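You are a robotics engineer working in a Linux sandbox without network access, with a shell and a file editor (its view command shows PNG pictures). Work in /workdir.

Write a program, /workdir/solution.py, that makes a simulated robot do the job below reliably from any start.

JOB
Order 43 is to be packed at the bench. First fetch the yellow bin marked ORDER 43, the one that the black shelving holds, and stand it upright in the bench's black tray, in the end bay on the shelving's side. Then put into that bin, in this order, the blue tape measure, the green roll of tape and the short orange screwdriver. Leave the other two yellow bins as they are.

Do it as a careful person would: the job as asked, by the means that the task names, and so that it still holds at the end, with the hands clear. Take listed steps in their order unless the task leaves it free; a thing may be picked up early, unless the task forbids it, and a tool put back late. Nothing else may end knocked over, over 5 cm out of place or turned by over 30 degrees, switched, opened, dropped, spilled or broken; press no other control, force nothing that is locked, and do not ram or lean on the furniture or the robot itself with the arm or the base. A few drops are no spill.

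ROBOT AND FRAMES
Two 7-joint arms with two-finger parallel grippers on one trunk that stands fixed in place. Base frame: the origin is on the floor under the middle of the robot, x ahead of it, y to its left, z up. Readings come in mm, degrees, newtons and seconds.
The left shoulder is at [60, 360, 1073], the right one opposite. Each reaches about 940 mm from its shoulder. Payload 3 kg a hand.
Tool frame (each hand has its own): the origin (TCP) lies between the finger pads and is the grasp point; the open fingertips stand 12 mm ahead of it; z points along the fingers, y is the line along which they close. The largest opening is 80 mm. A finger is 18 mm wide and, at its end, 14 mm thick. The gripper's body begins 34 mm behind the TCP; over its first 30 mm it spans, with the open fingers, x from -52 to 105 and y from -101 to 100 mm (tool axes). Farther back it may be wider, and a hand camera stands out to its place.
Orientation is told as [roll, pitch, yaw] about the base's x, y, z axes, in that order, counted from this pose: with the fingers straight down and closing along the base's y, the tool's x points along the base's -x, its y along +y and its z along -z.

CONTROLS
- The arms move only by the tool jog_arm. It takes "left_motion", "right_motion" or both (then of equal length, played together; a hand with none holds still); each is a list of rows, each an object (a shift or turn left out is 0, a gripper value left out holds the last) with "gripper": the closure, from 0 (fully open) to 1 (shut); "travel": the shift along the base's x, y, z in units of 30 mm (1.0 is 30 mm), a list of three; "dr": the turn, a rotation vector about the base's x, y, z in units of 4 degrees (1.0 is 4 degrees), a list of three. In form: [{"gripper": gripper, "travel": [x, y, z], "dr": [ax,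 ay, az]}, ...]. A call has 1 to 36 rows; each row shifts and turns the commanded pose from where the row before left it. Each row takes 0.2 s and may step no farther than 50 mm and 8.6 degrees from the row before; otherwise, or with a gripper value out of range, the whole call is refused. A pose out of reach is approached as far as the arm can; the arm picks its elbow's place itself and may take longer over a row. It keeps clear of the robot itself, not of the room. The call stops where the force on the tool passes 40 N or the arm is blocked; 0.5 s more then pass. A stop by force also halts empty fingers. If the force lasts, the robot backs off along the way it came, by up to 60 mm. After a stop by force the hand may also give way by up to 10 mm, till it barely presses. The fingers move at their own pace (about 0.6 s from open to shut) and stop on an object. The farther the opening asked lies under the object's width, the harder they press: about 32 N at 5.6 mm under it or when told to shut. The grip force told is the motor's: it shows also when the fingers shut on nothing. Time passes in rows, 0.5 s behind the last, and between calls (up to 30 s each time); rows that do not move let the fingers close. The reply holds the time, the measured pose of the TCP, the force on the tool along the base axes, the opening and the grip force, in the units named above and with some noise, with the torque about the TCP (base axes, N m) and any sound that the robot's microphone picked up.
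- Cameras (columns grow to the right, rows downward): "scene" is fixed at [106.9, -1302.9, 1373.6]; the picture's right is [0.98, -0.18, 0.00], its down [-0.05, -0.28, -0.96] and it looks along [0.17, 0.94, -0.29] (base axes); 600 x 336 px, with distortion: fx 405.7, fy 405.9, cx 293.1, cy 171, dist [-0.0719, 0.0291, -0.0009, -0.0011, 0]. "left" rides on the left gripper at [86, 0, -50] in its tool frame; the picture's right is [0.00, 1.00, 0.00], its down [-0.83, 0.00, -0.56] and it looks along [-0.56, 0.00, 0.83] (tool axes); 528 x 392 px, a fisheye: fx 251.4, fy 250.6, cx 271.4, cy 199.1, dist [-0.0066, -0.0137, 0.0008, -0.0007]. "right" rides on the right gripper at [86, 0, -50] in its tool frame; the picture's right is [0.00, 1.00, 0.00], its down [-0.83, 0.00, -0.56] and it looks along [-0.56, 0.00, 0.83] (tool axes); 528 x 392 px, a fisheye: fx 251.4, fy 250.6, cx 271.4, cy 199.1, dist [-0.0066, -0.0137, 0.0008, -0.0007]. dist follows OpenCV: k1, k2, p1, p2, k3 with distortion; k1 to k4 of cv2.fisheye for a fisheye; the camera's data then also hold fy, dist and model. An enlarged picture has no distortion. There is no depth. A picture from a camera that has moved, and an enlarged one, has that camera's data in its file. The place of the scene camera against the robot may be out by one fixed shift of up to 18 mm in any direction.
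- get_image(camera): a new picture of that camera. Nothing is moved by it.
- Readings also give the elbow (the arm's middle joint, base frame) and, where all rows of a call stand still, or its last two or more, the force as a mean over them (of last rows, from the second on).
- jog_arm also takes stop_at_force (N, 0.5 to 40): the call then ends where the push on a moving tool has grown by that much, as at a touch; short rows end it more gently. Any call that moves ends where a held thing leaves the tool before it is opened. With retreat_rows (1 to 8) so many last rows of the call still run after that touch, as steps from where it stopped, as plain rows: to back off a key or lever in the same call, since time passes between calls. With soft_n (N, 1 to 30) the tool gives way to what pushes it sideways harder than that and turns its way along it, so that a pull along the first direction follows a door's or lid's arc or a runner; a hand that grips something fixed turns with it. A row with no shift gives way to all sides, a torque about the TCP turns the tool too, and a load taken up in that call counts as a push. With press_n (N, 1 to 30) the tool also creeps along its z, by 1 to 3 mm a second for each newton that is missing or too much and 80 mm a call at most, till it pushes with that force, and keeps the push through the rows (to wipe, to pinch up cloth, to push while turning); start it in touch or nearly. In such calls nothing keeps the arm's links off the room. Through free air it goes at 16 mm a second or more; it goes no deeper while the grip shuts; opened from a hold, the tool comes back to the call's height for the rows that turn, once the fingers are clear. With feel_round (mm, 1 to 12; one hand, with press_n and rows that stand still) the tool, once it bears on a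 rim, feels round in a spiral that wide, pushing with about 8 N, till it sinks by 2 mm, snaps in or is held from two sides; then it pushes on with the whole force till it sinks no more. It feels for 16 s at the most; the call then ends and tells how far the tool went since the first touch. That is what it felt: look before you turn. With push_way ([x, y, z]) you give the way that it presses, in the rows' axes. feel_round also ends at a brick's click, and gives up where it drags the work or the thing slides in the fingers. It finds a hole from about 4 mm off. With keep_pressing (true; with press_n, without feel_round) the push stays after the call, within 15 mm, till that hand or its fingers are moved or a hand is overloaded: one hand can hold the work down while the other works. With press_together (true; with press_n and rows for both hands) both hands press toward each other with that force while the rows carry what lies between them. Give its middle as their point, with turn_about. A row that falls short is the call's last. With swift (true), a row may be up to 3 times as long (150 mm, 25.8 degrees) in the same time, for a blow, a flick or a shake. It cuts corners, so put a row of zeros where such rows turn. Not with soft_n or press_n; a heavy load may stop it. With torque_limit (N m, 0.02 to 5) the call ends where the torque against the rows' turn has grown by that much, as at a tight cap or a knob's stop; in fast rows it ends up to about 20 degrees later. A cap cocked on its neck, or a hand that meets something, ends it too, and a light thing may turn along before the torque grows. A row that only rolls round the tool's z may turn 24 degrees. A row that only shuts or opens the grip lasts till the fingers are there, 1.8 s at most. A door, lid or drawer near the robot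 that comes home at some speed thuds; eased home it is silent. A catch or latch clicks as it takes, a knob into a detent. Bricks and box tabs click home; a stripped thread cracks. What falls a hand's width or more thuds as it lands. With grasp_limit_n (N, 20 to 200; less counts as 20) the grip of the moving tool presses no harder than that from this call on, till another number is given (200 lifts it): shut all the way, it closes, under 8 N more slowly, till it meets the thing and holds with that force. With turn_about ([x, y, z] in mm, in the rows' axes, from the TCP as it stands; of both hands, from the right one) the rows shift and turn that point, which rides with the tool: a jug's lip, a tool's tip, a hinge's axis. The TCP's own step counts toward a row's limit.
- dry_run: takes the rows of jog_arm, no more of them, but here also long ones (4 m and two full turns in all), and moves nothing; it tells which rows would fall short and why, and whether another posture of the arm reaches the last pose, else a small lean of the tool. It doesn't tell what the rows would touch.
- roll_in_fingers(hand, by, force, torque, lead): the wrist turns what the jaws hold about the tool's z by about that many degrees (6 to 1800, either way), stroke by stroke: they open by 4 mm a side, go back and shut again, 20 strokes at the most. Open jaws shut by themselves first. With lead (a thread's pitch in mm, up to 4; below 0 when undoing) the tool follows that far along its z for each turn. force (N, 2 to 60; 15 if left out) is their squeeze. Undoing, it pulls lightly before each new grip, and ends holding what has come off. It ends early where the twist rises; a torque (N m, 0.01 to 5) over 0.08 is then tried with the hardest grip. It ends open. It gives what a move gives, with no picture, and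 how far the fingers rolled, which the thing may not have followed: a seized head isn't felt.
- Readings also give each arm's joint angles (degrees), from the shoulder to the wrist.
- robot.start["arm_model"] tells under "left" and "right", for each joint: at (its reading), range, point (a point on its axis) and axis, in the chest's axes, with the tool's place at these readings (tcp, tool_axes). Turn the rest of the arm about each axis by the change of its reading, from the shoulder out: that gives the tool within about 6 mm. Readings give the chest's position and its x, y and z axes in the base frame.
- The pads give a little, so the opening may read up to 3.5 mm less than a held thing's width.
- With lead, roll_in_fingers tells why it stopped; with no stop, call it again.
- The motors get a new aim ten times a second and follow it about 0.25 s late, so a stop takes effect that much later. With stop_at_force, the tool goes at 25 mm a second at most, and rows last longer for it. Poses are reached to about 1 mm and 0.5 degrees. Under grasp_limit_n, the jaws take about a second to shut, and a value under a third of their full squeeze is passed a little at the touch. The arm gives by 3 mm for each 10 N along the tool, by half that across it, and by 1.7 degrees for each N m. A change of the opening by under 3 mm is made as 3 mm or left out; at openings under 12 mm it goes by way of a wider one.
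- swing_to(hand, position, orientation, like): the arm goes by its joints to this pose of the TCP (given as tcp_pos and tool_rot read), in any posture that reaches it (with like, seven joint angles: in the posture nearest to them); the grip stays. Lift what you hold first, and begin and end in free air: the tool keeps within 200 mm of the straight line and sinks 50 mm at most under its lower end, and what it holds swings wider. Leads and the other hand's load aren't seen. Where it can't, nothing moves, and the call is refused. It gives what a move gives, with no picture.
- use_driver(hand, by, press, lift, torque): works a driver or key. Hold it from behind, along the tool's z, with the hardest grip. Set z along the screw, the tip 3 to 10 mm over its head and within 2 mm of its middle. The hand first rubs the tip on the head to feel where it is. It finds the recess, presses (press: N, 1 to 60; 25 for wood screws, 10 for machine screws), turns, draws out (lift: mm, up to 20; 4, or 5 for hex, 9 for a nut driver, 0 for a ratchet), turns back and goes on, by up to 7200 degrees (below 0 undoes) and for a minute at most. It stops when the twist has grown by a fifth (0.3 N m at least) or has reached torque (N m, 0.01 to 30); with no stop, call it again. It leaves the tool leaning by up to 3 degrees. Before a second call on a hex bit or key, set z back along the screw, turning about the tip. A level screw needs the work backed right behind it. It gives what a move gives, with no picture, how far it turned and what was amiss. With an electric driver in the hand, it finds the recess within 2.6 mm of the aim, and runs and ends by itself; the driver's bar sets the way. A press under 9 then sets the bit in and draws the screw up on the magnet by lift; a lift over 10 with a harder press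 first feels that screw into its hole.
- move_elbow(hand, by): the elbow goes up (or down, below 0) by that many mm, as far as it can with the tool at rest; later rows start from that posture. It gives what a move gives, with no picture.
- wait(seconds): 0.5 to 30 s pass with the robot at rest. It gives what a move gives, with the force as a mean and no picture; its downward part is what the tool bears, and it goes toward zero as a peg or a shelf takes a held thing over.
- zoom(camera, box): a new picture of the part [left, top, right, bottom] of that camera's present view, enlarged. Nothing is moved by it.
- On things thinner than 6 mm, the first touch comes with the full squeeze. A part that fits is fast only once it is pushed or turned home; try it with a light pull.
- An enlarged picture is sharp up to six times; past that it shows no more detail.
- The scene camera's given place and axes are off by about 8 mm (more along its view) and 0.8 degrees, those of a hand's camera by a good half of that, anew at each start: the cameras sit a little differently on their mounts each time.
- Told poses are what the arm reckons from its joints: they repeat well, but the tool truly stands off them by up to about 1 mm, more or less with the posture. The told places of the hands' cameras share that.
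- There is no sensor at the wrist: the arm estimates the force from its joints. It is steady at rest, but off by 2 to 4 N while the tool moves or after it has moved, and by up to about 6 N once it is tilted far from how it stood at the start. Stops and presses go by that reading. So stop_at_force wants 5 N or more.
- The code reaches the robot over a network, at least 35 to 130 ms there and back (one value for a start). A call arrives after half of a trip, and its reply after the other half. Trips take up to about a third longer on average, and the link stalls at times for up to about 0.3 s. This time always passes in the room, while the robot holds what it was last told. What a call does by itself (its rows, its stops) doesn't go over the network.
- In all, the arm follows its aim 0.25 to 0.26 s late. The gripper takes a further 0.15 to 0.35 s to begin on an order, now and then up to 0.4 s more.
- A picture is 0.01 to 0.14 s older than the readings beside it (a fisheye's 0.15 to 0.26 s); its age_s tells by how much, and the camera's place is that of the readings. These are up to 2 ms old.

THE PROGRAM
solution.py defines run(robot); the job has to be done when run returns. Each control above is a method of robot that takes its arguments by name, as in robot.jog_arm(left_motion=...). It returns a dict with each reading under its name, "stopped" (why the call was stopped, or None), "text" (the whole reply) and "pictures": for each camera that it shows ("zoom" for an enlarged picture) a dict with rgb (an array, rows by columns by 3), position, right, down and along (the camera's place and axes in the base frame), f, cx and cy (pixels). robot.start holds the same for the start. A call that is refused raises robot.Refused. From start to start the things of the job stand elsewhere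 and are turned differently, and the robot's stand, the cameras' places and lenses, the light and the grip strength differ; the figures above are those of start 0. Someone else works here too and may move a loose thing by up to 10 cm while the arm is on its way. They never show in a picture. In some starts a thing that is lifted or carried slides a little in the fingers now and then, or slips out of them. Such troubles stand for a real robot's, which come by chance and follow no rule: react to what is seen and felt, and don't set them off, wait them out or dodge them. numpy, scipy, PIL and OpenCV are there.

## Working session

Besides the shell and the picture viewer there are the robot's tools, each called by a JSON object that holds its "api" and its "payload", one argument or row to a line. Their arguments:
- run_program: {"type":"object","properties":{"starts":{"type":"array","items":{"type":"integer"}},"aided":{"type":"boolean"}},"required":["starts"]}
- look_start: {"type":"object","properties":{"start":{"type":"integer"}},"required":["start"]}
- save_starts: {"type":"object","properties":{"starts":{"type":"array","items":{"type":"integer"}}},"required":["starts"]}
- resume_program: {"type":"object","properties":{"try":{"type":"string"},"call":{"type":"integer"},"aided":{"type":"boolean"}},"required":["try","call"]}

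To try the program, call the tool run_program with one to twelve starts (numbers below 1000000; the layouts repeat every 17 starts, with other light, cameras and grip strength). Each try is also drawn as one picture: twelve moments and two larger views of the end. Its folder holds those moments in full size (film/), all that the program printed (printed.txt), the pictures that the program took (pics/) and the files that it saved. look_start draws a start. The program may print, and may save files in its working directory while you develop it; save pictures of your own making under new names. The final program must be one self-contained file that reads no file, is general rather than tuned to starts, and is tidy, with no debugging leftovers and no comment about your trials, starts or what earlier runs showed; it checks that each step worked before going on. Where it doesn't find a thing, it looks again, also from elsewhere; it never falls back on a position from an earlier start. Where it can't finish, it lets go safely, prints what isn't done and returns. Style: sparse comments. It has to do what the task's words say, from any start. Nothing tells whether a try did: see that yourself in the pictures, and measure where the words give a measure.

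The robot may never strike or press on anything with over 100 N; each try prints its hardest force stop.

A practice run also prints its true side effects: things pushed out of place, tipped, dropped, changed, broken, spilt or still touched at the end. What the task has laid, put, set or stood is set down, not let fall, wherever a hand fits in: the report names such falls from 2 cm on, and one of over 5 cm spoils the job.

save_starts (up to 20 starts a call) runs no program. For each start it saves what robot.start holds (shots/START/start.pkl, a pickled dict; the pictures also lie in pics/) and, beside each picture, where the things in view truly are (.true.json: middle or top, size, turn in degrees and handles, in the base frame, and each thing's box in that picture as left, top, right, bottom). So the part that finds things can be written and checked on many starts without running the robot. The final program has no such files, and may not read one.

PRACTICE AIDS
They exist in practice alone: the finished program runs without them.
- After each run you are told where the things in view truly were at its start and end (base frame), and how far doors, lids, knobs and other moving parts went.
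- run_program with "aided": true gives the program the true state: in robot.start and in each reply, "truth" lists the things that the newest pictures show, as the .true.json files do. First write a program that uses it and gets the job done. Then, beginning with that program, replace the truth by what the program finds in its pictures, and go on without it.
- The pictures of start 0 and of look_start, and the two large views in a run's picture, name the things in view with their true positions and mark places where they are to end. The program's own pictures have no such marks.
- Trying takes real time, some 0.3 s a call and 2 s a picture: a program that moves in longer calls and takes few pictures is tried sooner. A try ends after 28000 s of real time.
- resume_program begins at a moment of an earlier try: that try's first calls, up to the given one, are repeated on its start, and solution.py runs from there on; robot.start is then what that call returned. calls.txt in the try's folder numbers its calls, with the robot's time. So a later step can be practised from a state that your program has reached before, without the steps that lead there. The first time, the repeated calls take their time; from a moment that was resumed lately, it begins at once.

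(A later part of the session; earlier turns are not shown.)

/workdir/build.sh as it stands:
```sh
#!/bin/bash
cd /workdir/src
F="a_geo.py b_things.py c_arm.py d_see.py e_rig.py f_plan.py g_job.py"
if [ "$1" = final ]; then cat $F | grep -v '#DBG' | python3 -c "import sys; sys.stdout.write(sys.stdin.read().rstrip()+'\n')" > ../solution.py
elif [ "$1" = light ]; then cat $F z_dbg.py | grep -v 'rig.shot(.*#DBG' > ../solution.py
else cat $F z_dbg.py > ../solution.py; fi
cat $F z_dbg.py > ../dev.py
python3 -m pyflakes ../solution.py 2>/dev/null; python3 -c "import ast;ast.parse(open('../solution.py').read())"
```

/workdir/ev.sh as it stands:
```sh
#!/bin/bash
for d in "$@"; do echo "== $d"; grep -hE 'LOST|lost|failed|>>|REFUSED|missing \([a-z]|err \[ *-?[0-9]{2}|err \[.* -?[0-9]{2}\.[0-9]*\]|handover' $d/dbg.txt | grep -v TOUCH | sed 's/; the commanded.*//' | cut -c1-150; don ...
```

```bash
cd /workdir; export OMP_NUM_THREADS=1 OPENBLAS_NUM_THREADS=1; ./build.sh light; cat t21.py | head -40; time python3 t21.py $(seq 0 16) 2>&1 | cut -c1-170 | tail -70; cat scatter_tail.py
```

```text
from t2 import *
def plan(job,it):
    rig,cell=job.rig,job.cell; o=''
    for k in range(3):
        p=cell.best_pick(it); o+=f" [{p.hand[0]} {'D' if p.direct else 'relay'}]"
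        job.park(OTHER[p.hand]); job.go(p.hand,p.hover); setq(rig,p.hand,rig.arms[p.hand].follow(p.hover[None],shifted(backed(p.grasp,15),25*UP)[None])[0][0,-1]); job.trace.clear(); load=balls_at(p.held,it.balls)
        z0=p.grasp[2,3]; arm=rig.arms[p.hand]
        def top(goal,balls):
            w=np.vstack([rig.joints(p.hand),cell.way(p.hand,goal,balls)]); d=np.vstack([np.linspace(a,b,12) for a,b in zip(w,w[1:])]); b=balls_at(arm.pose(d),load); return (b[...,2]-b[...,3]).min(-1).max()-DECK, len(w)-1
        balls=np.vstack([hand_balls(p.width),load])
        if p.direct:
            del cell.lying[it]; above,goal,touch=cell.drop(it,p,it.slots[0][0])
            gate,rise=cell.gate(above,balls); G=np.linalg.inv(cell.bay)@arm.pose(gate)
            o+=f" gate {G[:2,3].round()} under {above[2,3]-G[2,3]:.0f} room {np.min(cell.room('right',gate,balls)):.0f} top %.0f legs %d"%top(gate,balls)+f" q {gate.round().astype(int).tolist()}"
            job.travel('right',gate,load); return o
        g,hover,spot=cell.handover(it,p); rest=cell.lying.pop(it)[1]; o+=" top %.0f legs %d"%top(hover,balls); job.travel(p.hand,hover,load); cell.lying[it]=spot,rest
    return o+' NOT DIRECT'
if __name__=='__main__':
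  for n in map(int,sys.argv[1:]):
    job=setup(n)
    for it in ITEMS:
        try: o=plan(job,it)
        except Trouble as e: o=' TROUBLE '+str(e); job.cell.lying.pop(it,None)
        print(n,it.name[:4],o,flush=True)
0 tape  [r relay] top 85 legs 1 [r D] gate [275. 120.] under 100 room 54 top 54 legs 3 q [21, 46, 0, 71, -15, 69, -63]
0 roll  [r D] gate [275. 120.] under 100 room 54 top 54 legs 2 q [22, 49, 0, 68, -20, 71, -60]
0 scre  [l relay] top 89 legs 1 [r D] gate [275. 120.] under 100 room 54 top 54 legs 3 q [23, 52, 0, 65, -24, 75, -58]
1 tape  [r relay] top 69 legs 4 [r D] gate [275. 120.] under 100 room 43 top 79 legs 4 q [22, 47, 0, 69, -17, 72, -62]
1 roll  [r D] gate [275. 120.] under 100 room 45 top 54 legs 1 q [22, 49, 0, 69, -20, 71, -60]
1 scre  [r D] gate [275. 120.] under 100 room 54 top 54 legs 3 q [23, 52, 0, 65, -24, 75, -58]
2 tape  [r D] gate [275. 120.] under 100 room 54 top 54 legs 2 q [56, 43, -49, 95, 31, 59, -92]
2 roll  [l relay] top 89 legs 1 [r D] gate [275.  90.] under 100 room 44 top 54 legs 2 q [16, 35, 1, 94, -23, 59, -60]
2 scre  [r D] gate [275. 120.] under 100 room 54 top 54 legs 2 q [19, 38, 2, 89, -27, 65, -55]
3 tape  [r D] gate [275. 120.] under 100 room 54 top 79 legs 3 q [57, 45, -49, 92, 17, 61, -82]
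3 roll  [r D] gate [275.  90.] under 100 room 44 top 54 legs 1 q [16, 34, 1, 94, -23, 60, -60]
3 scre  [l relay] top 78 legs 2 [r D] gate [275. 120.] under 100 room 54 top 55 legs 2 q [19, 37, 2, 89, -27, 66, -56]
4 tape  [r D] gate [275. 120.] under 100 room 54 top 54 legs 2 q [57, 45, -48, 92, 17, 61, -82]
4 roll  [r D] gate [275.  90.] under 100 room 44 top 54 legs 4 q [16, 34, 1, 94, -23, 59, -60]
4 scre  [l relay] top 89 legs 1 [r D] gate [275.  90.] under 100 room 45 top 54 legs 2 q [14, 31, 2, 96, -18, 58, -64]
5 tape  [r D] gate [275.  90.] under 100 room 46 top 107 legs 4 q [15, 32, 1, 95, -20, 60, -62]
5 roll  [l relay] top 78 legs 4 [r D] gate [275.  90.] under 100 room 44 top 79 legs 3 q [16, 35, 1, 94, -23, 59, -60]
5 scre  [r D] gate [275.  90.] under 100 room 46 top 54 legs 1 q [15, 32, 2, 95, -21, 60, -62]
6 tape  [r D] gate [275.  90.] under 100 room 46 top 54 legs 1 q [15, 32, 1, 95, -20, 60, -62]
6 roll  [r D] gate [275.  90.] under 100 room 44 top 54 legs 2 q [16, 34, 1, 94, -23, 59, -60]
6 scre  [r D] gate [275.  90.] under 100 room 46 top 54 legs 2 q [15, 32, 2, 95, -21, 60, -62]
7 tape  [r D] gate [275. 120.] under 100 room 54 top 54 legs 1 q [22, 46, 0, 69, -17, 72, -62]
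7 roll  [r D] gate [275. 120.] under 100 room 54 top 54 legs 1 q [22, 49, 0, 69, -20, 71, -60]
7 scre  [r relay] top 78 legs 5 [r D] gate [275.  90.] under 100 room 43 top 54 legs 1 q [18, 43, 1, 76, -13, 66, -66]
8 tape  [r D] gate [275. 120.] under 100 room 54 top 54 legs 3 q [57, 44, -49, 93, 20, 61, -84]
8 roll  [r D] gate [275.  90.] under 100 room 44 top 54 legs 2 q [16, 34, 1, 94, -23, 60, -60]
8 scre  [r relay] top 58 legs 1 [r D] gate [275. 120.] under 100 room 54 top 54 legs 3 q [19, 38, 2, 89, -27, 65, -55]
9 tape  [r relay] top 85 legs 1 [r D] gate [275. 120.] under 100 room 54 top 79 legs 2 q [57, 45, -48, 92, 17, 61, -82]
9 roll  [r D] gate [275.  90.] under 100 room 44 top 80 legs 2 q [16, 34, 1, 94, -23, 60, -60]
9 scre  [l relay] top 69 legs 1 [r D] gate [275. 120.] under 100 room 54 top 54 legs 3 q [19, 38, 2, 89, -27, 65, -55]
10 tape  [r D] gate [275. 120.] under 100 room 54 top 80 legs 2 q [57, 44, -49, 93, 20, 61, -84]
10 roll  [r D] gate [275.  90.] under 100 room 44 top 54 legs 2 q [16, 34, 1, 94, -23, 60, -60]
10 scre  [r relay] top 78 legs 1 [r D] gate [275. 120.] under 100 room 54 top 54 legs 1 q [19, 36, 2, 89, -27, 67, -56]
11 tape  [r D] gate [275. 120.] under 100 room 54 top 54 legs 2 q [57, 43, -49, 94, 25, 60, -88]
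11 roll  [r D] gate [275.  90.] under 100 room 44 top 54 legs 1 q [16, 34, 1, 94, -23, 60, -60]
11 scre  [l relay] top 78 legs 1 [r D] gate [275. 120.] under 100 room 54 top 54 legs 1 q [19, 38, 2, 89, -27, 65, -55]
12 tape  [r relay] top 78 legs 1 [r D] gate [275.  90.] under 100 room 42 top 54 legs 3 q [13, 30, 2, 97, -13, 56, -68]
12 roll  [r D] gate [275.  90.] under 100 room 45 top 54 legs 2 q [16, 34, 1, 94, -23, 60, -60]
12 scre  [r D] gate [275. 120.] under 100 room 54 top 54 legs 1 q [19, 36, 2, 89, -27, 67, -56]
13 tape  [r D] gate [275. 120.] under 100 room 54 top 54 legs 1 q [21, 35, 0, 90, -11, 60, -63]
13 roll  [l relay] top 89 legs 1 [r D] gate [275. 120.] under 100 room 54 top 54 legs 2 q [23, 39, 1, 86, -21, 65, -56]
13 scre  [l relay] top 124 legs 4 [r D] gate [275. 120.] under 100 room 54 top 54 legs 1 q [24, 41, 0, 83, -25, 69, -54]
14 tape  [r D] gate [275.  90.] under 100 room 45 top 80 legs 3 q [15, 31, 1, 96, -18, 58, -64]
14 roll  [r D] gate [275.  90.] under 100 room 44 top 79 legs 4 q [16, 35, 1, 94, -23, 59, -60]
14 scre  [r D] gate [275. 120.] under 100 room 54 top 55 legs 2 q [19, 37, 2, 89, -27, 66, -56]
15 tape  [r D] gate [275.  90.] under 100 room 46 top 54 legs 1 q [15, 32, 1, 95, -20, 60, -62]
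15 roll  [r D] gate [275.  90.] under 100 room 44 top 54 legs 1 q [16, 34, 1, 94, -23, 60, -60]
15 scre  [r relay] top 78 legs 1 [r D] gate [275. 120.] under 100 room 54 top 54 legs 1 q [19, 38, 2, 89, -27, 65, -55]
16 tape  [r relay] top 85 legs 1 [r D] gate [275. 120.] under 100 room 54 top 54 legs 1 q [22, 47, 0, 69, -17, 71, -62]
16 roll  [l relay] top 85 legs 1 [r D] gate [275. 120.] under 100 room 54 top 54 legs 2 q [22, 49, 0, 69, -20, 71, -60]
16 scre  [r relay] top 90 legs 1 [r D] gate [275. 120.] under 100 room 54 top 54 legs 1 q [23, 51, 0, 65, -24, 76, -58]

def scatter(job, rng):
    rig, cell = job.rig, job.cell
    for item in ITEMS:
        try:
            if not (item in cell.lying or job.find_item(item)): continue
            pick = job.reach_for(item, True)
            if not (pick and job.grasp(item, pick) and job.lift(item, pick)): continue
            balls = np.vstack([hand_balls(80), balls_at(pick.held, item.balls)])
            for _ in range(30):
                place = cell.bay_point(rng.uniform(200, 340), rng.uniform(70, 300), rng.uniform(900, 960))
                goal = tool_pose(place, rng.uniform(-180, 180), rng.uniform(-35, 70), rng.uniform(-50, 50))
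                try:
                    q = cell.posture(pick.hand, goal[None], balls, least=12); cell.way(pick.hand, q, balls); break
                except Trouble: continue
            if job.carry(item, pick, q): rig.grip(pick.hand, 80)
            rig.jog(pick.hand, shifted(rig.tool(pick.hand), 70 * UP))
            dbg('SCATTERED', item.name, goal[:3, 3])
        except Trouble as e: dbg('scatter trouble', e)
    job.withdraw()
_work = Job.work
def _scattered(self):
    if 'right' not in self.calibrated:
        self.survey(); self.find_bin(); self.stand_bin()
        scatter(self, np.random.default_rng(int(self.rig.robot.start['pictures']['right']['rgb'].sum())))
        dbg('PACKING')
    _work(self)
Job.work = _scattered
real	0m37.801s
user	0m36.594s
sys	0m1.176s
```

```bash
cd /workdir; ./build.sh light; sed -e 's/rng.uniform(200, 340), rng.uniform(70, 300), rng.uniform(900, 960)/rng.uniform(150, 175), rng.uniform(100, 400), rng.uniform(870, 910)/' -e 's/rng.uniform(-35, 70), rng.uniform(-50, 50)/rng.uniform(-35, 45), rng.uniform(-30, 30)/' -e 's/range(30)/range(80)/' -e 's/least=12/least=8/' scatter_tail.py > strip_tail.py; cat strip_tail.py >> solution.py; diff scatter_tail.py strip_tail.py
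```

```text
10,12c10,12
<             for _ in range(30):
<                 place = cell.bay_point(rng.uniform(200, 340), rng.uniform(70, 300), rng.uniform(900, 960))
<                 goal = tool_pose(place, rng.uniform(-180, 180), rng.uniform(-35, 70), rng.uniform(-50, 50))
---
>             for _ in range(80):
>                 place = cell.bay_point(rng.uniform(150, 175), rng.uniform(100, 400), rng.uniform(870, 910))
>                 goal = tool_pose(place, rng.uniform(-180, 180), rng.uniform(-35, 45), rng.uniform(-30, 30))
14c14
<                     q = cell.posture(pick.hand, goal[None], balls, least=12); cell.way(pick.hand, q, balls); break
---
>                     q = cell.posture(pick.hand, goal[None], balls, least=8); cell.way(pick.hand, q, balls); break
```

{"api": "run_program", "payload": {
  "starts": [272,273,274,275,276,277,278,279],
  "aided": true
}}

```text
start 272: the program ran to its end; ended at 436 s after 255 calls; force stops 0; side effects: insulating tape was let fall 5 cm into its place; picture: runs/047_start272/film.png
truly, at the start (base frame, mm): parts bin middle [170.0, -783.0, 1061.0], turned -179.0 degrees; right tray bay top [483.0, -256.0, 814.0], turned -90.0 degrees; tape measure middle [889.0, -117.0, 859.0], turned 85.0 degrees; yellow bin top [170.0, -769.0, 1002.0], turned -179.0 degrees; insulating tape middle [837.0, 17.0, 835.0], turned -8.0 degrees; stubby screwdriver middle [721.0, 172.0, 842.0], turned -127.0 degrees
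truly, at the end (base frame, mm): parts bin middle [484.0, -254.0, 877.0], turned 90.0 degrees; right tray bay top [483.0, -256.0, 814.0], turned -90.0 degrees; tape measure middle [603.0, 49.0, 847.0], turned -176.0 degrees; yellow bin top [498.0, -254.0, 818.0], turned 90.0 degrees; insulating tape middle [622.0, -38.0, 831.0], turned -46.0 degrees; stubby screwdriver middle [591.0, 105.0, 824.0], turned 155.0 degrees
truly, parts that move: clamp lever turns from 0 (shut) to 75 (open) degrees: 0 at the start, 0 to 0 on the way, 0 at the end; tablet holder slides from 0 (shut) to 60 (open) mm: -0 at the start, -0 to -0 on the way, -0 at the end
Trouble: the tape measure lies where no hand can take it.
NoWay: no free way for the left arm.
Trouble: the tape measure lies where no hand can take it.
Not in place: tape measure, roll of tape, screwdriver.

start 273: the program ran to its end; ended at 450 s after 254 calls; force stops 0; side effects: none; picture: runs/047_start273/film.png
truly, at the start (base frame, mm): parts bin middle [170.0, -783.0, 1061.0], turned -179.0 degrees; right tray bay top [483.0, -256.0, 814.0], turned -90.0 degrees; tape measure middle [906.0, -148.0, 859.0], turned 177.0 degrees; yellow bin top [170.0, -769.0, 1002.0], turned -179.0 degrees; insulating tape middle [816.0, -205.0, 835.0], turned 103.0 degrees; stubby screwdriver middle [730.0, -87.0, 842.0], turned -109.0 degrees
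truly, at the end (base frame, mm): parts bin middle [481.0, -255.0, 877.0], turned 90.0 degrees; right tray bay top [483.0, -256.0, 814.0], turned -90.0 degrees; tape measure middle [419.0, -268.0, 834.0], turned 89.0 degrees; yellow bin top [495.0, -255.0, 818.0], turned 90.0 degrees; insulating tape middle [415.0, -279.0, 859.0], turned -125.0 degrees; stubby screwdriver middle [490.0, -263.0, 827.0], turned 90.0 degrees
truly, parts that move: clamp lever turns from 0 (shut) to 75 (open) degrees: 0 at the start, 0 to 0 on the way, 0 at the end; tablet holder slides from 0 (shut) to 60 (open) mm: -0 at the start, -0 to -0 on the way, -0 at the end
Order 43 is packed.

start 274: the program ran to its end; ended at 400 s after 226 calls; force stops 1, the hardest at 40 N; side effects: stubby screwdriver was dropped, not set down; stubby screwdriver was let fall 5 cm into its place; picture: runs/047_start274/film.png
truly, at the start (base frame, mm): parts bin middle [120.0, -833.0, 1061.0], turned -179.0 degrees; right tray bay top [433.0, -306.0, 814.0], turned -90.0 degrees; tape measure middle [771.0, -76.0, 859.0], turned -138.0 degrees; yellow bin top [120.0, -819.0, 1002.0], turned -179.0 degrees; insulating tape middle [832.0, 111.0, 835.0], turned -86.0 degrees; stubby screwdriver middle [637.0, 53.0, 842.0], turned -7.0 degrees
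truly, at the end (base frame, mm): parts bin middle [434.0, -306.0, 877.0], turned 90.0 degrees; right tray bay top [433.0, -306.0, 814.0], turned -90.0 degrees; tape measure middle [360.0, -327.0, 851.0], turned 90.0 degrees; yellow bin top [447.0, -306.0, 818.0], turned 90.0 degrees; insulating tape middle [443.0, -334.0, 827.0], turned 61.0 degrees; stubby screwdriver middle [541.0, 5.0, 828.0], turned -105.0 degrees
truly, parts that move: tare key slides from 0 (shut) to 2 (open) mm: -0 at the start, -0 to -0 on the way, -0 at the end; clamp lever turns from 0 (shut) to 75 (open) degrees: 0 at the start, 0 to 0 on the way, 0 at the end; tablet holder slides from 0 (shut) to 60 (open) mm: -0 at the start, -0 to -0 on the way, -0 at the end
Trouble: the screwdriver lies where no hand can take it.
Trouble: the screwdriver lies where no hand can take it.
Trouble: the screwdriver lies where no hand can take it.
Not in place: screwdriver.

start 275: the program ran to its end; ended at 431 s after 258 calls; force stops 0; side effects: insulating tape was dropped, not set down; stubby screwdriver was dropped, not set down; insulating tape was let fall 5 cm into its place; stubby screwdriver was let fall 6 cm into its place; picture: runs/047_start275/film.png
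truly, at the start (base frame, mm): parts bin middle [120.0, -833.0, 1061.0], turned -179.0 degrees; right tray bay top [433.0, -306.0, 814.0], turned -90.0 degrees; tape measure middle [812.0, 28.0, 859.0], turned 2.0 degrees; insulating tape middle [803.0, -66.0, 835.0], turned 115.0 degrees; stubby screwdriver middle [864.0, 145.0, 842.0], turned -135.0 degrees
truly, at the end (base frame, mm): parts bin middle [430.0, -310.0, 877.0], turned 90.0 degrees; right tray bay top [433.0, -306.0, 814.0], turned -90.0 degrees; tape measure middle [369.0, -331.0, 851.0], turned -89.0 degrees; yellow bin top [444.0, -310.0, 818.0], turned 90.0 degrees; insulating tape middle [572.0, -117.0, 837.0], turned 101.0 degrees; stubby screwdriver middle [553.0, -99.0, 850.0], turned -102.0 degrees
truly, parts that move: tare key slides from 0 (shut) to 2 (open) mm: -0 at the start, -0 to -0 on the way, -0 at the end; clamp lever turns from 0 (shut) to 75 (open) degrees: 0 at the start, 0 to 0 on the way, 0 at the end; tablet holder slides from 0 (shut) to 60 (open) mm: -0 at the start, -0 to -0 on the way, -0 at the end
Trouble: the roll of tape lies where no hand can take it.
Trouble: the roll of tape lies where no hand can take it.
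Trouble: the roll of tape lies where no hand can take it.
Not in place: roll of tape, screwdriver.

start 276: the program ran to its end; ended at 555 s after 321 calls; force stops 0; side effects: none; picture: runs/047_start276/film.png
truly, at the start (base frame, mm): parts bin middle [120.0, -833.0, 1061.0], turned -179.0 degrees; right tray bay top [433.0, -306.0, 814.0], turned -90.0 degrees; tape measure middle [643.0, -29.0, 859.0], turned 28.0 degrees; insulating tape middle [877.0, -63.0, 835.0], turned -63.0 degrees; stubby screwdriver middle [831.0, 67.0, 842.0], turned 41.0 degrees
truly, at the end (base frame, mm): parts bin middle [433.0, -302.0, 877.0], turned 90.0 degrees; right tray bay top [433.0, -306.0, 814.0], turned -90.0 degrees; tape measure middle [360.0, -322.0, 851.0], turned 90.0 degrees; yellow bin top [447.0, -302.0, 818.0], turned 90.0 degrees; insulating tape middle [442.0, -327.0, 827.0], turned -174.0 degrees; stubby screwdriver middle [442.0, -316.0, 842.0], turned 86.0 degrees
truly, parts that move: tare key slides from 0 (shut) to 2 (open) mm: -0 at the start, -0 to -0 on the way, -0 at the end; clamp lever turns from 0 (shut) to 75 (open) degrees: 0 at the start, 0 to 0 on the way, 0 at the end; tablet holder slides from 0 (shut) to 60 (open) mm: -0 at the start, -0 to -0 on the way, -0 at the end; remote power key slides from 0 (shut) to 2 (open) mm: -0 at the start, -0 to -0 on the way, -0 at the end
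Trouble: the roll of tape lies where no hand can take it.
Order 43 is packed.

start 277: the program ran to its end; ended at 269 s after 156 calls; force stops 0; side effects: tape measure was let fall 4 cm into its place; picture: runs/047_start277/film.png
truly, at the start (base frame, mm): parts bin middle [120.0, -833.0, 1061.0], turned -179.0 degrees; right tray bay top [433.0, -306.0, 814.0], turned -90.0 degrees; tape measure middle [889.0, -129.0, 859.0], turned -168.0 degrees; yellow bin top [120.0, -819.0, 1002.0], turned -179.0 degrees; insulating tape middle [905.0, 129.0, 835.0], turned 24.0 degrees; stubby screwdriver middle [810.0, -50.0, 842.0], turned 81.0 degrees
truly, at the end (base frame, mm): parts bin middle [433.0, -304.0, 877.0], turned 90.0 degrees; right tray bay top [433.0, -306.0, 814.0], turned -90.0 degrees; tape measure middle [558.0, -100.0, 847.0], turned -103.0 degrees; yellow bin top [446.0, -304.0, 818.0], turned 90.0 degrees; insulating tape middle [610.0, -99.0, 837.0], turned 118.0 degrees; stubby screwdriver middle [625.0, -53.0, 842.0], turned -22.0 degrees
truly, parts that move: tare key slides from 0 (shut) to 2 (open) mm: -0 at the start, -0 to -0 on the way, -0 at the end; clamp lever turns from 0 (shut) to 75 (open) degrees: 0 at the start, 0 to 0 on the way, 0 at the end; tablet holder slides from 0 (shut) to 60 (open) mm: -0 at the start, -0 to -0 on the way, -0 at the end
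Trouble: the tape measure lies where no hand can take it.
Trouble: the tape measure lies where no hand can take it.
Trouble: the tape measure lies where no hand can take it.
Not in place: tape measure, roll of tape, screwdriver.

start 278: the program ran to its end; ended at 437 s after 248 calls; force stops 0; side effects: none; picture: runs/047_start278/film.png
truly, at the start (base frame, mm): parts bin middle [120.0, -833.0, 1061.0], turned -179.0 degrees; right tray bay top [433.0, -306.0, 814.0], turned -90.0 degrees; tape measure middle [650.0, -190.0, 859.0], turned -160.0 degrees; yellow bin top [120.0, -819.0, 1002.0], turned -179.0 degrees; insulating tape middle [832.0, -19.0, 835.0], turned 136.0 degrees; stubby screwdriver middle [647.0, -47.0, 842.0], turned -127.0 degrees
truly, at the end (base frame, mm): parts bin middle [434.0, -304.0, 877.0], turned 90.0 degrees; right tray bay top [433.0, -306.0, 814.0], turned -90.0 degrees; tape measure middle [361.0, -324.0, 851.0], turned 90.0 degrees; yellow bin top [448.0, -304.0, 818.0], turned 90.0 degrees; insulating tape middle [444.0, -334.0, 848.0], turned -90.0 degrees; stubby screwdriver middle [483.0, -273.0, 827.0], turned 150.0 degrees; tare key middle [272.0, 550.0, 869.0], slid to -0.0 (shut 0.0, open 2.0)
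truly, parts that move: tare key slides from 0 (shut) to 2 (open) mm: -0 at the start, -0 to -0 on the way, -0 at the end; clamp lever turns from 0 (shut) to 75 (open) degrees: 0 at the start, 0 to 0 on the way, 0 at the end; tablet holder slides from 0 (shut) to 60 (open) mm: -0 at the start, -0 to -0 on the way, -0 at the end
Order 43 is packed.

start 279: the program ran to its end; ended at 231 s after 131 calls; force stops 0; side effects: tape measure was dropped, not set down; tape measure was let fall 6 cm into its place; stubby screwdriver was let fall 5 cm into its place; picture: runs/047_start279/film.png
truly, at the start (base frame, mm): parts bin middle [170.0, -783.0, 1061.0], turned -179.0 degrees; right tray bay top [483.0, -256.0, 814.0], turned -90.0 degrees; tape measure middle [681.0, -127.0, 861.0], turned 40.0 degrees; yellow bin top [170.0, -769.0, 1002.0], turned -179.0 degrees; insulating tape middle [725.0, 10.0, 835.0], turned 47.0 degrees; stubby screwdriver middle [911.0, -83.0, 842.0], turned -16.0 degrees
truly, at the end (base frame, mm): parts bin middle [481.0, -255.0, 877.0], turned 90.0 degrees; right tray bay top [483.0, -256.0, 814.0], turned -90.0 degrees; tape measure middle [624.0, -79.0, 839.0], turned -2.0 degrees; yellow bin top [495.0, -255.0, 818.0], turned 90.0 degrees; insulating tape middle [656.0, -109.0, 856.0], turned -68.0 degrees; stubby screwdriver middle [712.0, 63.0, 842.0], turned -50.0 degrees
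truly, parts that move: clamp lever turns from 0 (shut) to 75 (open) degrees: 0 at the start, 0 to 0 on the way, 0 at the end; tablet holder slides from 0 (shut) to 60 (open) mm: -0 at the start, -0 to -0 on the way, -0 at the end
Trouble: the tape measure lies where no hand can take it.
Trouble: the tape measure lies where no hand can take it.
Trouble: the tape measure lies where no hand can take it.
Not in place: tape measure, roll of tape, screwdriver.
```

```bash
cd /workdir; ./ev.sh runs/047_start274 runs/047_start276 runs/047_start273 runs/047_start278; cat slips.py; ls runs | cut -d_ -f1 | uniq -c | tail -25
```

```text
== runs/047_start274
[207s c119] >> swing_to stopped (right hand): the force on the tool passed its limit at 40 N (the readings are from after the stop)
[228s c132] seen screwdriver [549.1  43.9 814. ] -108.4 rest 0 fit 0.55 err [ 0.1 17.9] -19.4 tilt 126
[249s c141] handover [743.9  44.1 862. ] [-96.7  40.    0. ]
== runs/047_start276
[185s c116] >> swing_to stopped (left hand): the held thing left the tool
[187s c116] LOST [695.6  14.2 897.3]
[205s c128] seen tape measure [596.7 -61.7 820.3] -179.1 rest 1 fit 0.50 err [14.7  9.3] -3.1 tilt 25
[205s c128] seen roll of tape [584.2  76.3 781.8] -72.4 rest 0 fit 0.52 err [10.2 30.3] 0.0 tilt 16
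[210s c131] seen tape measure [ 578.7 -142.6  814. ] -45.0 rest 1 fit 0.00 err [ -3.3 -71.6] 131.0 tilt 25
[218s c135] seen roll of tape [0. 0. 0.] 0.0 rest 0 fit 0 err [-574.  -46.] -0.0 tilt 16
[232s c142] seen tape measure [593.  -66.1 814. ] 167.1 rest 1 fit 0.43 err [11.   4.9] -16.9 tilt 25
[232s c142] seen roll of tape [569.9  57.9 811.1] 57.5 rest 0 fit 0.74 err [-4.1 11.9] -0.0 tilt 16
[238s c146] seen tape measure [603.3 -66.  814. ] -107.2 rest 0 fit 0.38 err [21.3  5. ] 68.8 tilt 25
[238s c146] seen roll of tape [593.2  58.5 814. ] 80.3 rest 1 fit 0.35 err [19.2 12.5] -0.0 tilt 16
[246s c150] seen tape measure [569.8 -65.8 814. ] 177.9 rest 1 fit 0.58 err [-12.2   5.2] -6.1 tilt 25
[251s c153] seen tape measure [322.8 111.  814. ] 172.9 rest 0 fit 0.00 err [-259.2  182. ] -11.1 tilt 25
[260s c158] seen roll of tape [579.7  72.9 789.3] 105.1 rest 0 fit 0.55 err [ 5.7 26.9] -0.0 tilt 16
[266s c161] seen tape measure [ 548.  -121.9  814. ] 47.7 rest 0 fit 0.00 err [-34.  -50.9] -136.3 tilt 25
[273s c165] seen roll of tape [0. 0. 0.] 0.0 rest 0 fit 0 err [-574.  -46.] -0.0 tilt 16
[292s c176] seen tape measure [603.7 -66.5 814. ] -107.2 rest 0 fit 0.39 err [21.7  4.5] 68.8 tilt 25
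[292s c176] seen roll of tape [592.7  55.5 814. ] 80.2 rest 1 fit 0.38 err [18.7  9.5] -0.0 tilt 16
[308s c182] handover [714.4 -79.4 871. ] [154.6 -20.    0. ]
[410s c240] handover [ 704.9 -111.8  845. ] [62.6 40.   0. ]
[497s c290] >> swing_to stopped (right hand): the held thing left the tool
[498s c290] LOST [706.6 -47.2 894.5]
== runs/047_start273
[147s c86] >> jog_arm stopped in row 7 (right hand): the held thing left the tool
[149s c86] LOST [ 895.4 -142.4  907.8]
[167s c98] grasp failed 79.90
[189s c112] >> jog_arm stopped in row 7 (right hand): the held thing left the tool
[190s c112] LOST [736.8 -67.4 884.5]
[232s c134] handover [753.2  94.3 871. ] [-83.  40.   0.]
[234s c136] >> swing_to stopped (right hand): the held thing left the tool
[236s c136] LOST [802.4 -11.7 932. ]
[380s c216] >> jog_arm stopped in row 7 (right hand): the held thing left the tool
[383s c216] LOST [726.7 -67.6 883.8]
== runs/047_start278
[200s c118] seen roll of tape [ 558.6 -105.7  810. ] 60.1 rest 1 fit 0.76 err [-16.4   6.3] 0.0 tilt 90
[219s c128] handover [703.8 -76.2 862. ] [179.6 -10.    0. ]
[299s c172] handover [ 709.1 -117.8  865.2] [163.1 -10.    0. ]
import glob,re,numpy as np
rows=[]
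for f in sorted(glob.glob('runs/0[0-9][0-9]_*/dbg.txt')):
    if int(f[5:8])<13: continue
    L=open(f).read().split('\n'); item=None; bay=None
    for i,l in enumerate(L):
        m=re.search(r'\] bay \[\s*([-\d.]+)\s+([-\d.]+)',l)
        if m: bay=np.array([float(m[1]),float(m[2])])
        m=re.search(r'\] pick (tape measure|roll of tape|screwdriver)',l)
        if m: item=m[1]
        m=re.search(r'LOST \[\s*([-\d.]+)\s+([-\d.]+)\s+([-\d.]+)',l)
        if m:
            p=np.array(list(map(float,m.groups()))); q=None
            for k in L[i+1:]:
                if re.search(r'in bin '+item+r' [1-9]',k): q='bin'; break
                m=re.search(r'seen '+item+r' \[\s*([-\d.]+)\s+([-\d.]+).*rest (\d) fit ([\d.]+).*?(tilt \d+)?$',k)
                if m and float(m[4])>.4: q=(float(m[1]),float(m[2]),m[3],m[5]); break
            rows.append((item,f[5:-8],p,bay,q))
for it in ('tape measure','roll of tape','screwdriver'):
    print(it)
    for _,f,p,bay,q in sorted([r for r in rows if r[0]==it],key=lambda r:r[2][2]):
        if p[2]<905 and isinstance(q,tuple) and np.hypot(q[0]-p[0],q[1]-p[1])<50: continue
        print('  ',f,np.round(p[:2]-bay),round(p[2]), (np.round(np.array(q[:2])-p[:2]),q[2:]) if isinstance(q,tuple) else q)
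    print('  total',sum(r[0]==it for r in rows))
     12 022
     12 023
     12 024
     12 025
      1 026
      1 027
      1 028
      1 029
      2 030
      1 031
      1 032
     12 033
      1 034
      1 035
      1 036
      1 037
      1 038
     12 039
      1 040
      1 041
      1 043
      1 044
      1 045
     12 046
      8 047
```

```bash
cd /workdir; grep -n -E 'c11[0-9]\]|c12[0-3]\]|PACKING' runs/047_start274/dbg.txt | cut -c1-200; python3 slips.py | cut -c1-120
```

```text
35:[190s c110] seen screwdriver [637.7  53.4 826. ] -7.3 rest 0 fit 0.86 err [0.7 0.4] -0.3 tilt 1
36:[190s c110] pick screwdriver right True cost 3.30 [611.9  56.7 845. ] [-7.3 25.   0. ] [27.9 58.   5.4 48.2 10.8 93.6 37.7]
37:[197s c113] grip 35.20 21.20
38:[207s c119] >> swing_to stopped (right hand): the force on the tool passed its limit at 40 N (the readings are from after the stop); the commanded pose is
39:[213s c122] SCATTERED screwdriver [600.5  11.6 878.9]
40:[219s c125] PACKING
tape measure
   046_start261 [276. 119.] 907 (array([9., 3.]), ('2', 'tilt 90'))
   047_start273 [412. 113.] 908 (array([13.,  9.]), ('0', 'tilt 1'))
   025_start220 [270. 150.] 909 (array([ 9., -8.]), ('0', 'tilt 1'))
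   047_start275 [272. 255.] 911 (array([-3.,  1.]), ('0', 'tilt 1'))
   025_start245 [281. 123.] 911 (array([ 0., -1.]), ('0', 'tilt 1'))
   024_start233 [350. 230.] 913 (array([0., 2.]), ('0', 'tilt 1'))
   023_start222 [414. 111.] 914 (array([-3.,  1.]), ('0', 'tilt 1'))
   047_start275 [273. 190.] 914 (array([15., 14.]), ('0', 'tilt 1'))
   017_start13 [280.  96.] 918 (array([4., 2.]), ('0', 'tilt 1'))
   023_start215 [296. 110.] 918 (array([-1.,  2.]), ('0', 'tilt 1'))
   024_start229 [368. 250.] 918 (array([ 3., -9.]), ('0', 'tilt 1'))
   024_start229 [343. 197.] 919 (array([12.,  6.]), ('0', 'tilt 1'))
   025_start245 [275.  99.] 928 (array([ 6., 29.]), ('0', 'tilt 1'))
   046_start260 [241. 162.] 928 (array([-8., 15.]), ('0', 'tilt 0'))
   047_start273 [319. 244.] 932 (array([-13., -21.]), ('3', 'tilt 90'))
   024_start229 [275.  99.] 933 (array([4., 3.]), ('0', 'tilt 1'))
   022_start203 [300. 160.] 937 (array([23.,  2.]), ('0', 'tilt 1'))
   046_start267 [351. 176.] 948 (array([45., 81.]), ('2', 'tilt 90'))
   033_start250 [260.  94.] 951 (array([113., 212.]), ('0', 'tilt 1'))
   033_start250 [274. 144.] 951 (array([-29., -49.]), ('1', 'tilt 74'))
   023_start220 [259. 102.] 953 (array([39., 48.]), ('1', 'tilt 90'))
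   022_start201 [320. 298.] 960 (array([-20.,  -2.]), ('0', 'tilt 1'))
   023_start215 [265.  65.] 971 (array([ 69., -19.]), ('2', 'tilt 90'))
   023_start213 [270.  73.] 992 (array([ -8., -45.]), ('2', 'tilt 67'))
   017_start1 [235.  22.] 1025 (array([35., 20.]), ('1', 'tilt 104'))
   023_start222 [171.  -3.] 1118 (array([-51.,  45.]), ('2', 'tilt 90'))
  total 29
roll of tape
   023_start215 [248. 180.] 939 (array([-34., -63.]), ('0', 'tilt 0'))
   017_start16 [271. 109.] 957 (array([ 1., 23.]), ('0', 'tilt 0'))
   033_start252 [239.  42.] 971 (array([58., 55.]), ('0', 'tilt 0'))
   024_start231 [229.  27.] 984 (array([ 48., -10.]), ('0', 'tilt 180'))
  total 18
screwdriver
   025_start229 [320. 334.] 880 (array([ -7., -54.]), ('0', 'tilt 22'))
   047_start273 [244. 188.] 884 (array([ 36., -40.]), ('0', 'tilt 166'))
   023_start219 [436. 202.] 888 (array([-31.,  54.]), ('0', 'tilt 0'))Traceback (most recent call last):
  File "/workdir/slips.py", line 23, in <module>
    print('  ',f,np.round(p[:2]-bay),round(p[2]), (np.round(np.array(q[:2])-p[:2]),q[2:]) if isinstance(q,tuple) else q)
                          ~~~~~^~~~
TypeError: unsupported operand type(s) for -: 'float' and 'NoneType'
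```

```bash
cd /workdir; ./build.sh light; cp -r src src_v5; tail -3 solution.py
```

```text
    if job.take_bin(): job.set_bin()
    BIN_IN_BAY = keep; job.find_bin(); dbg('EXTRA in bay', job.bin_in_bay()); job.stand_bin()
EXTRA = False
```

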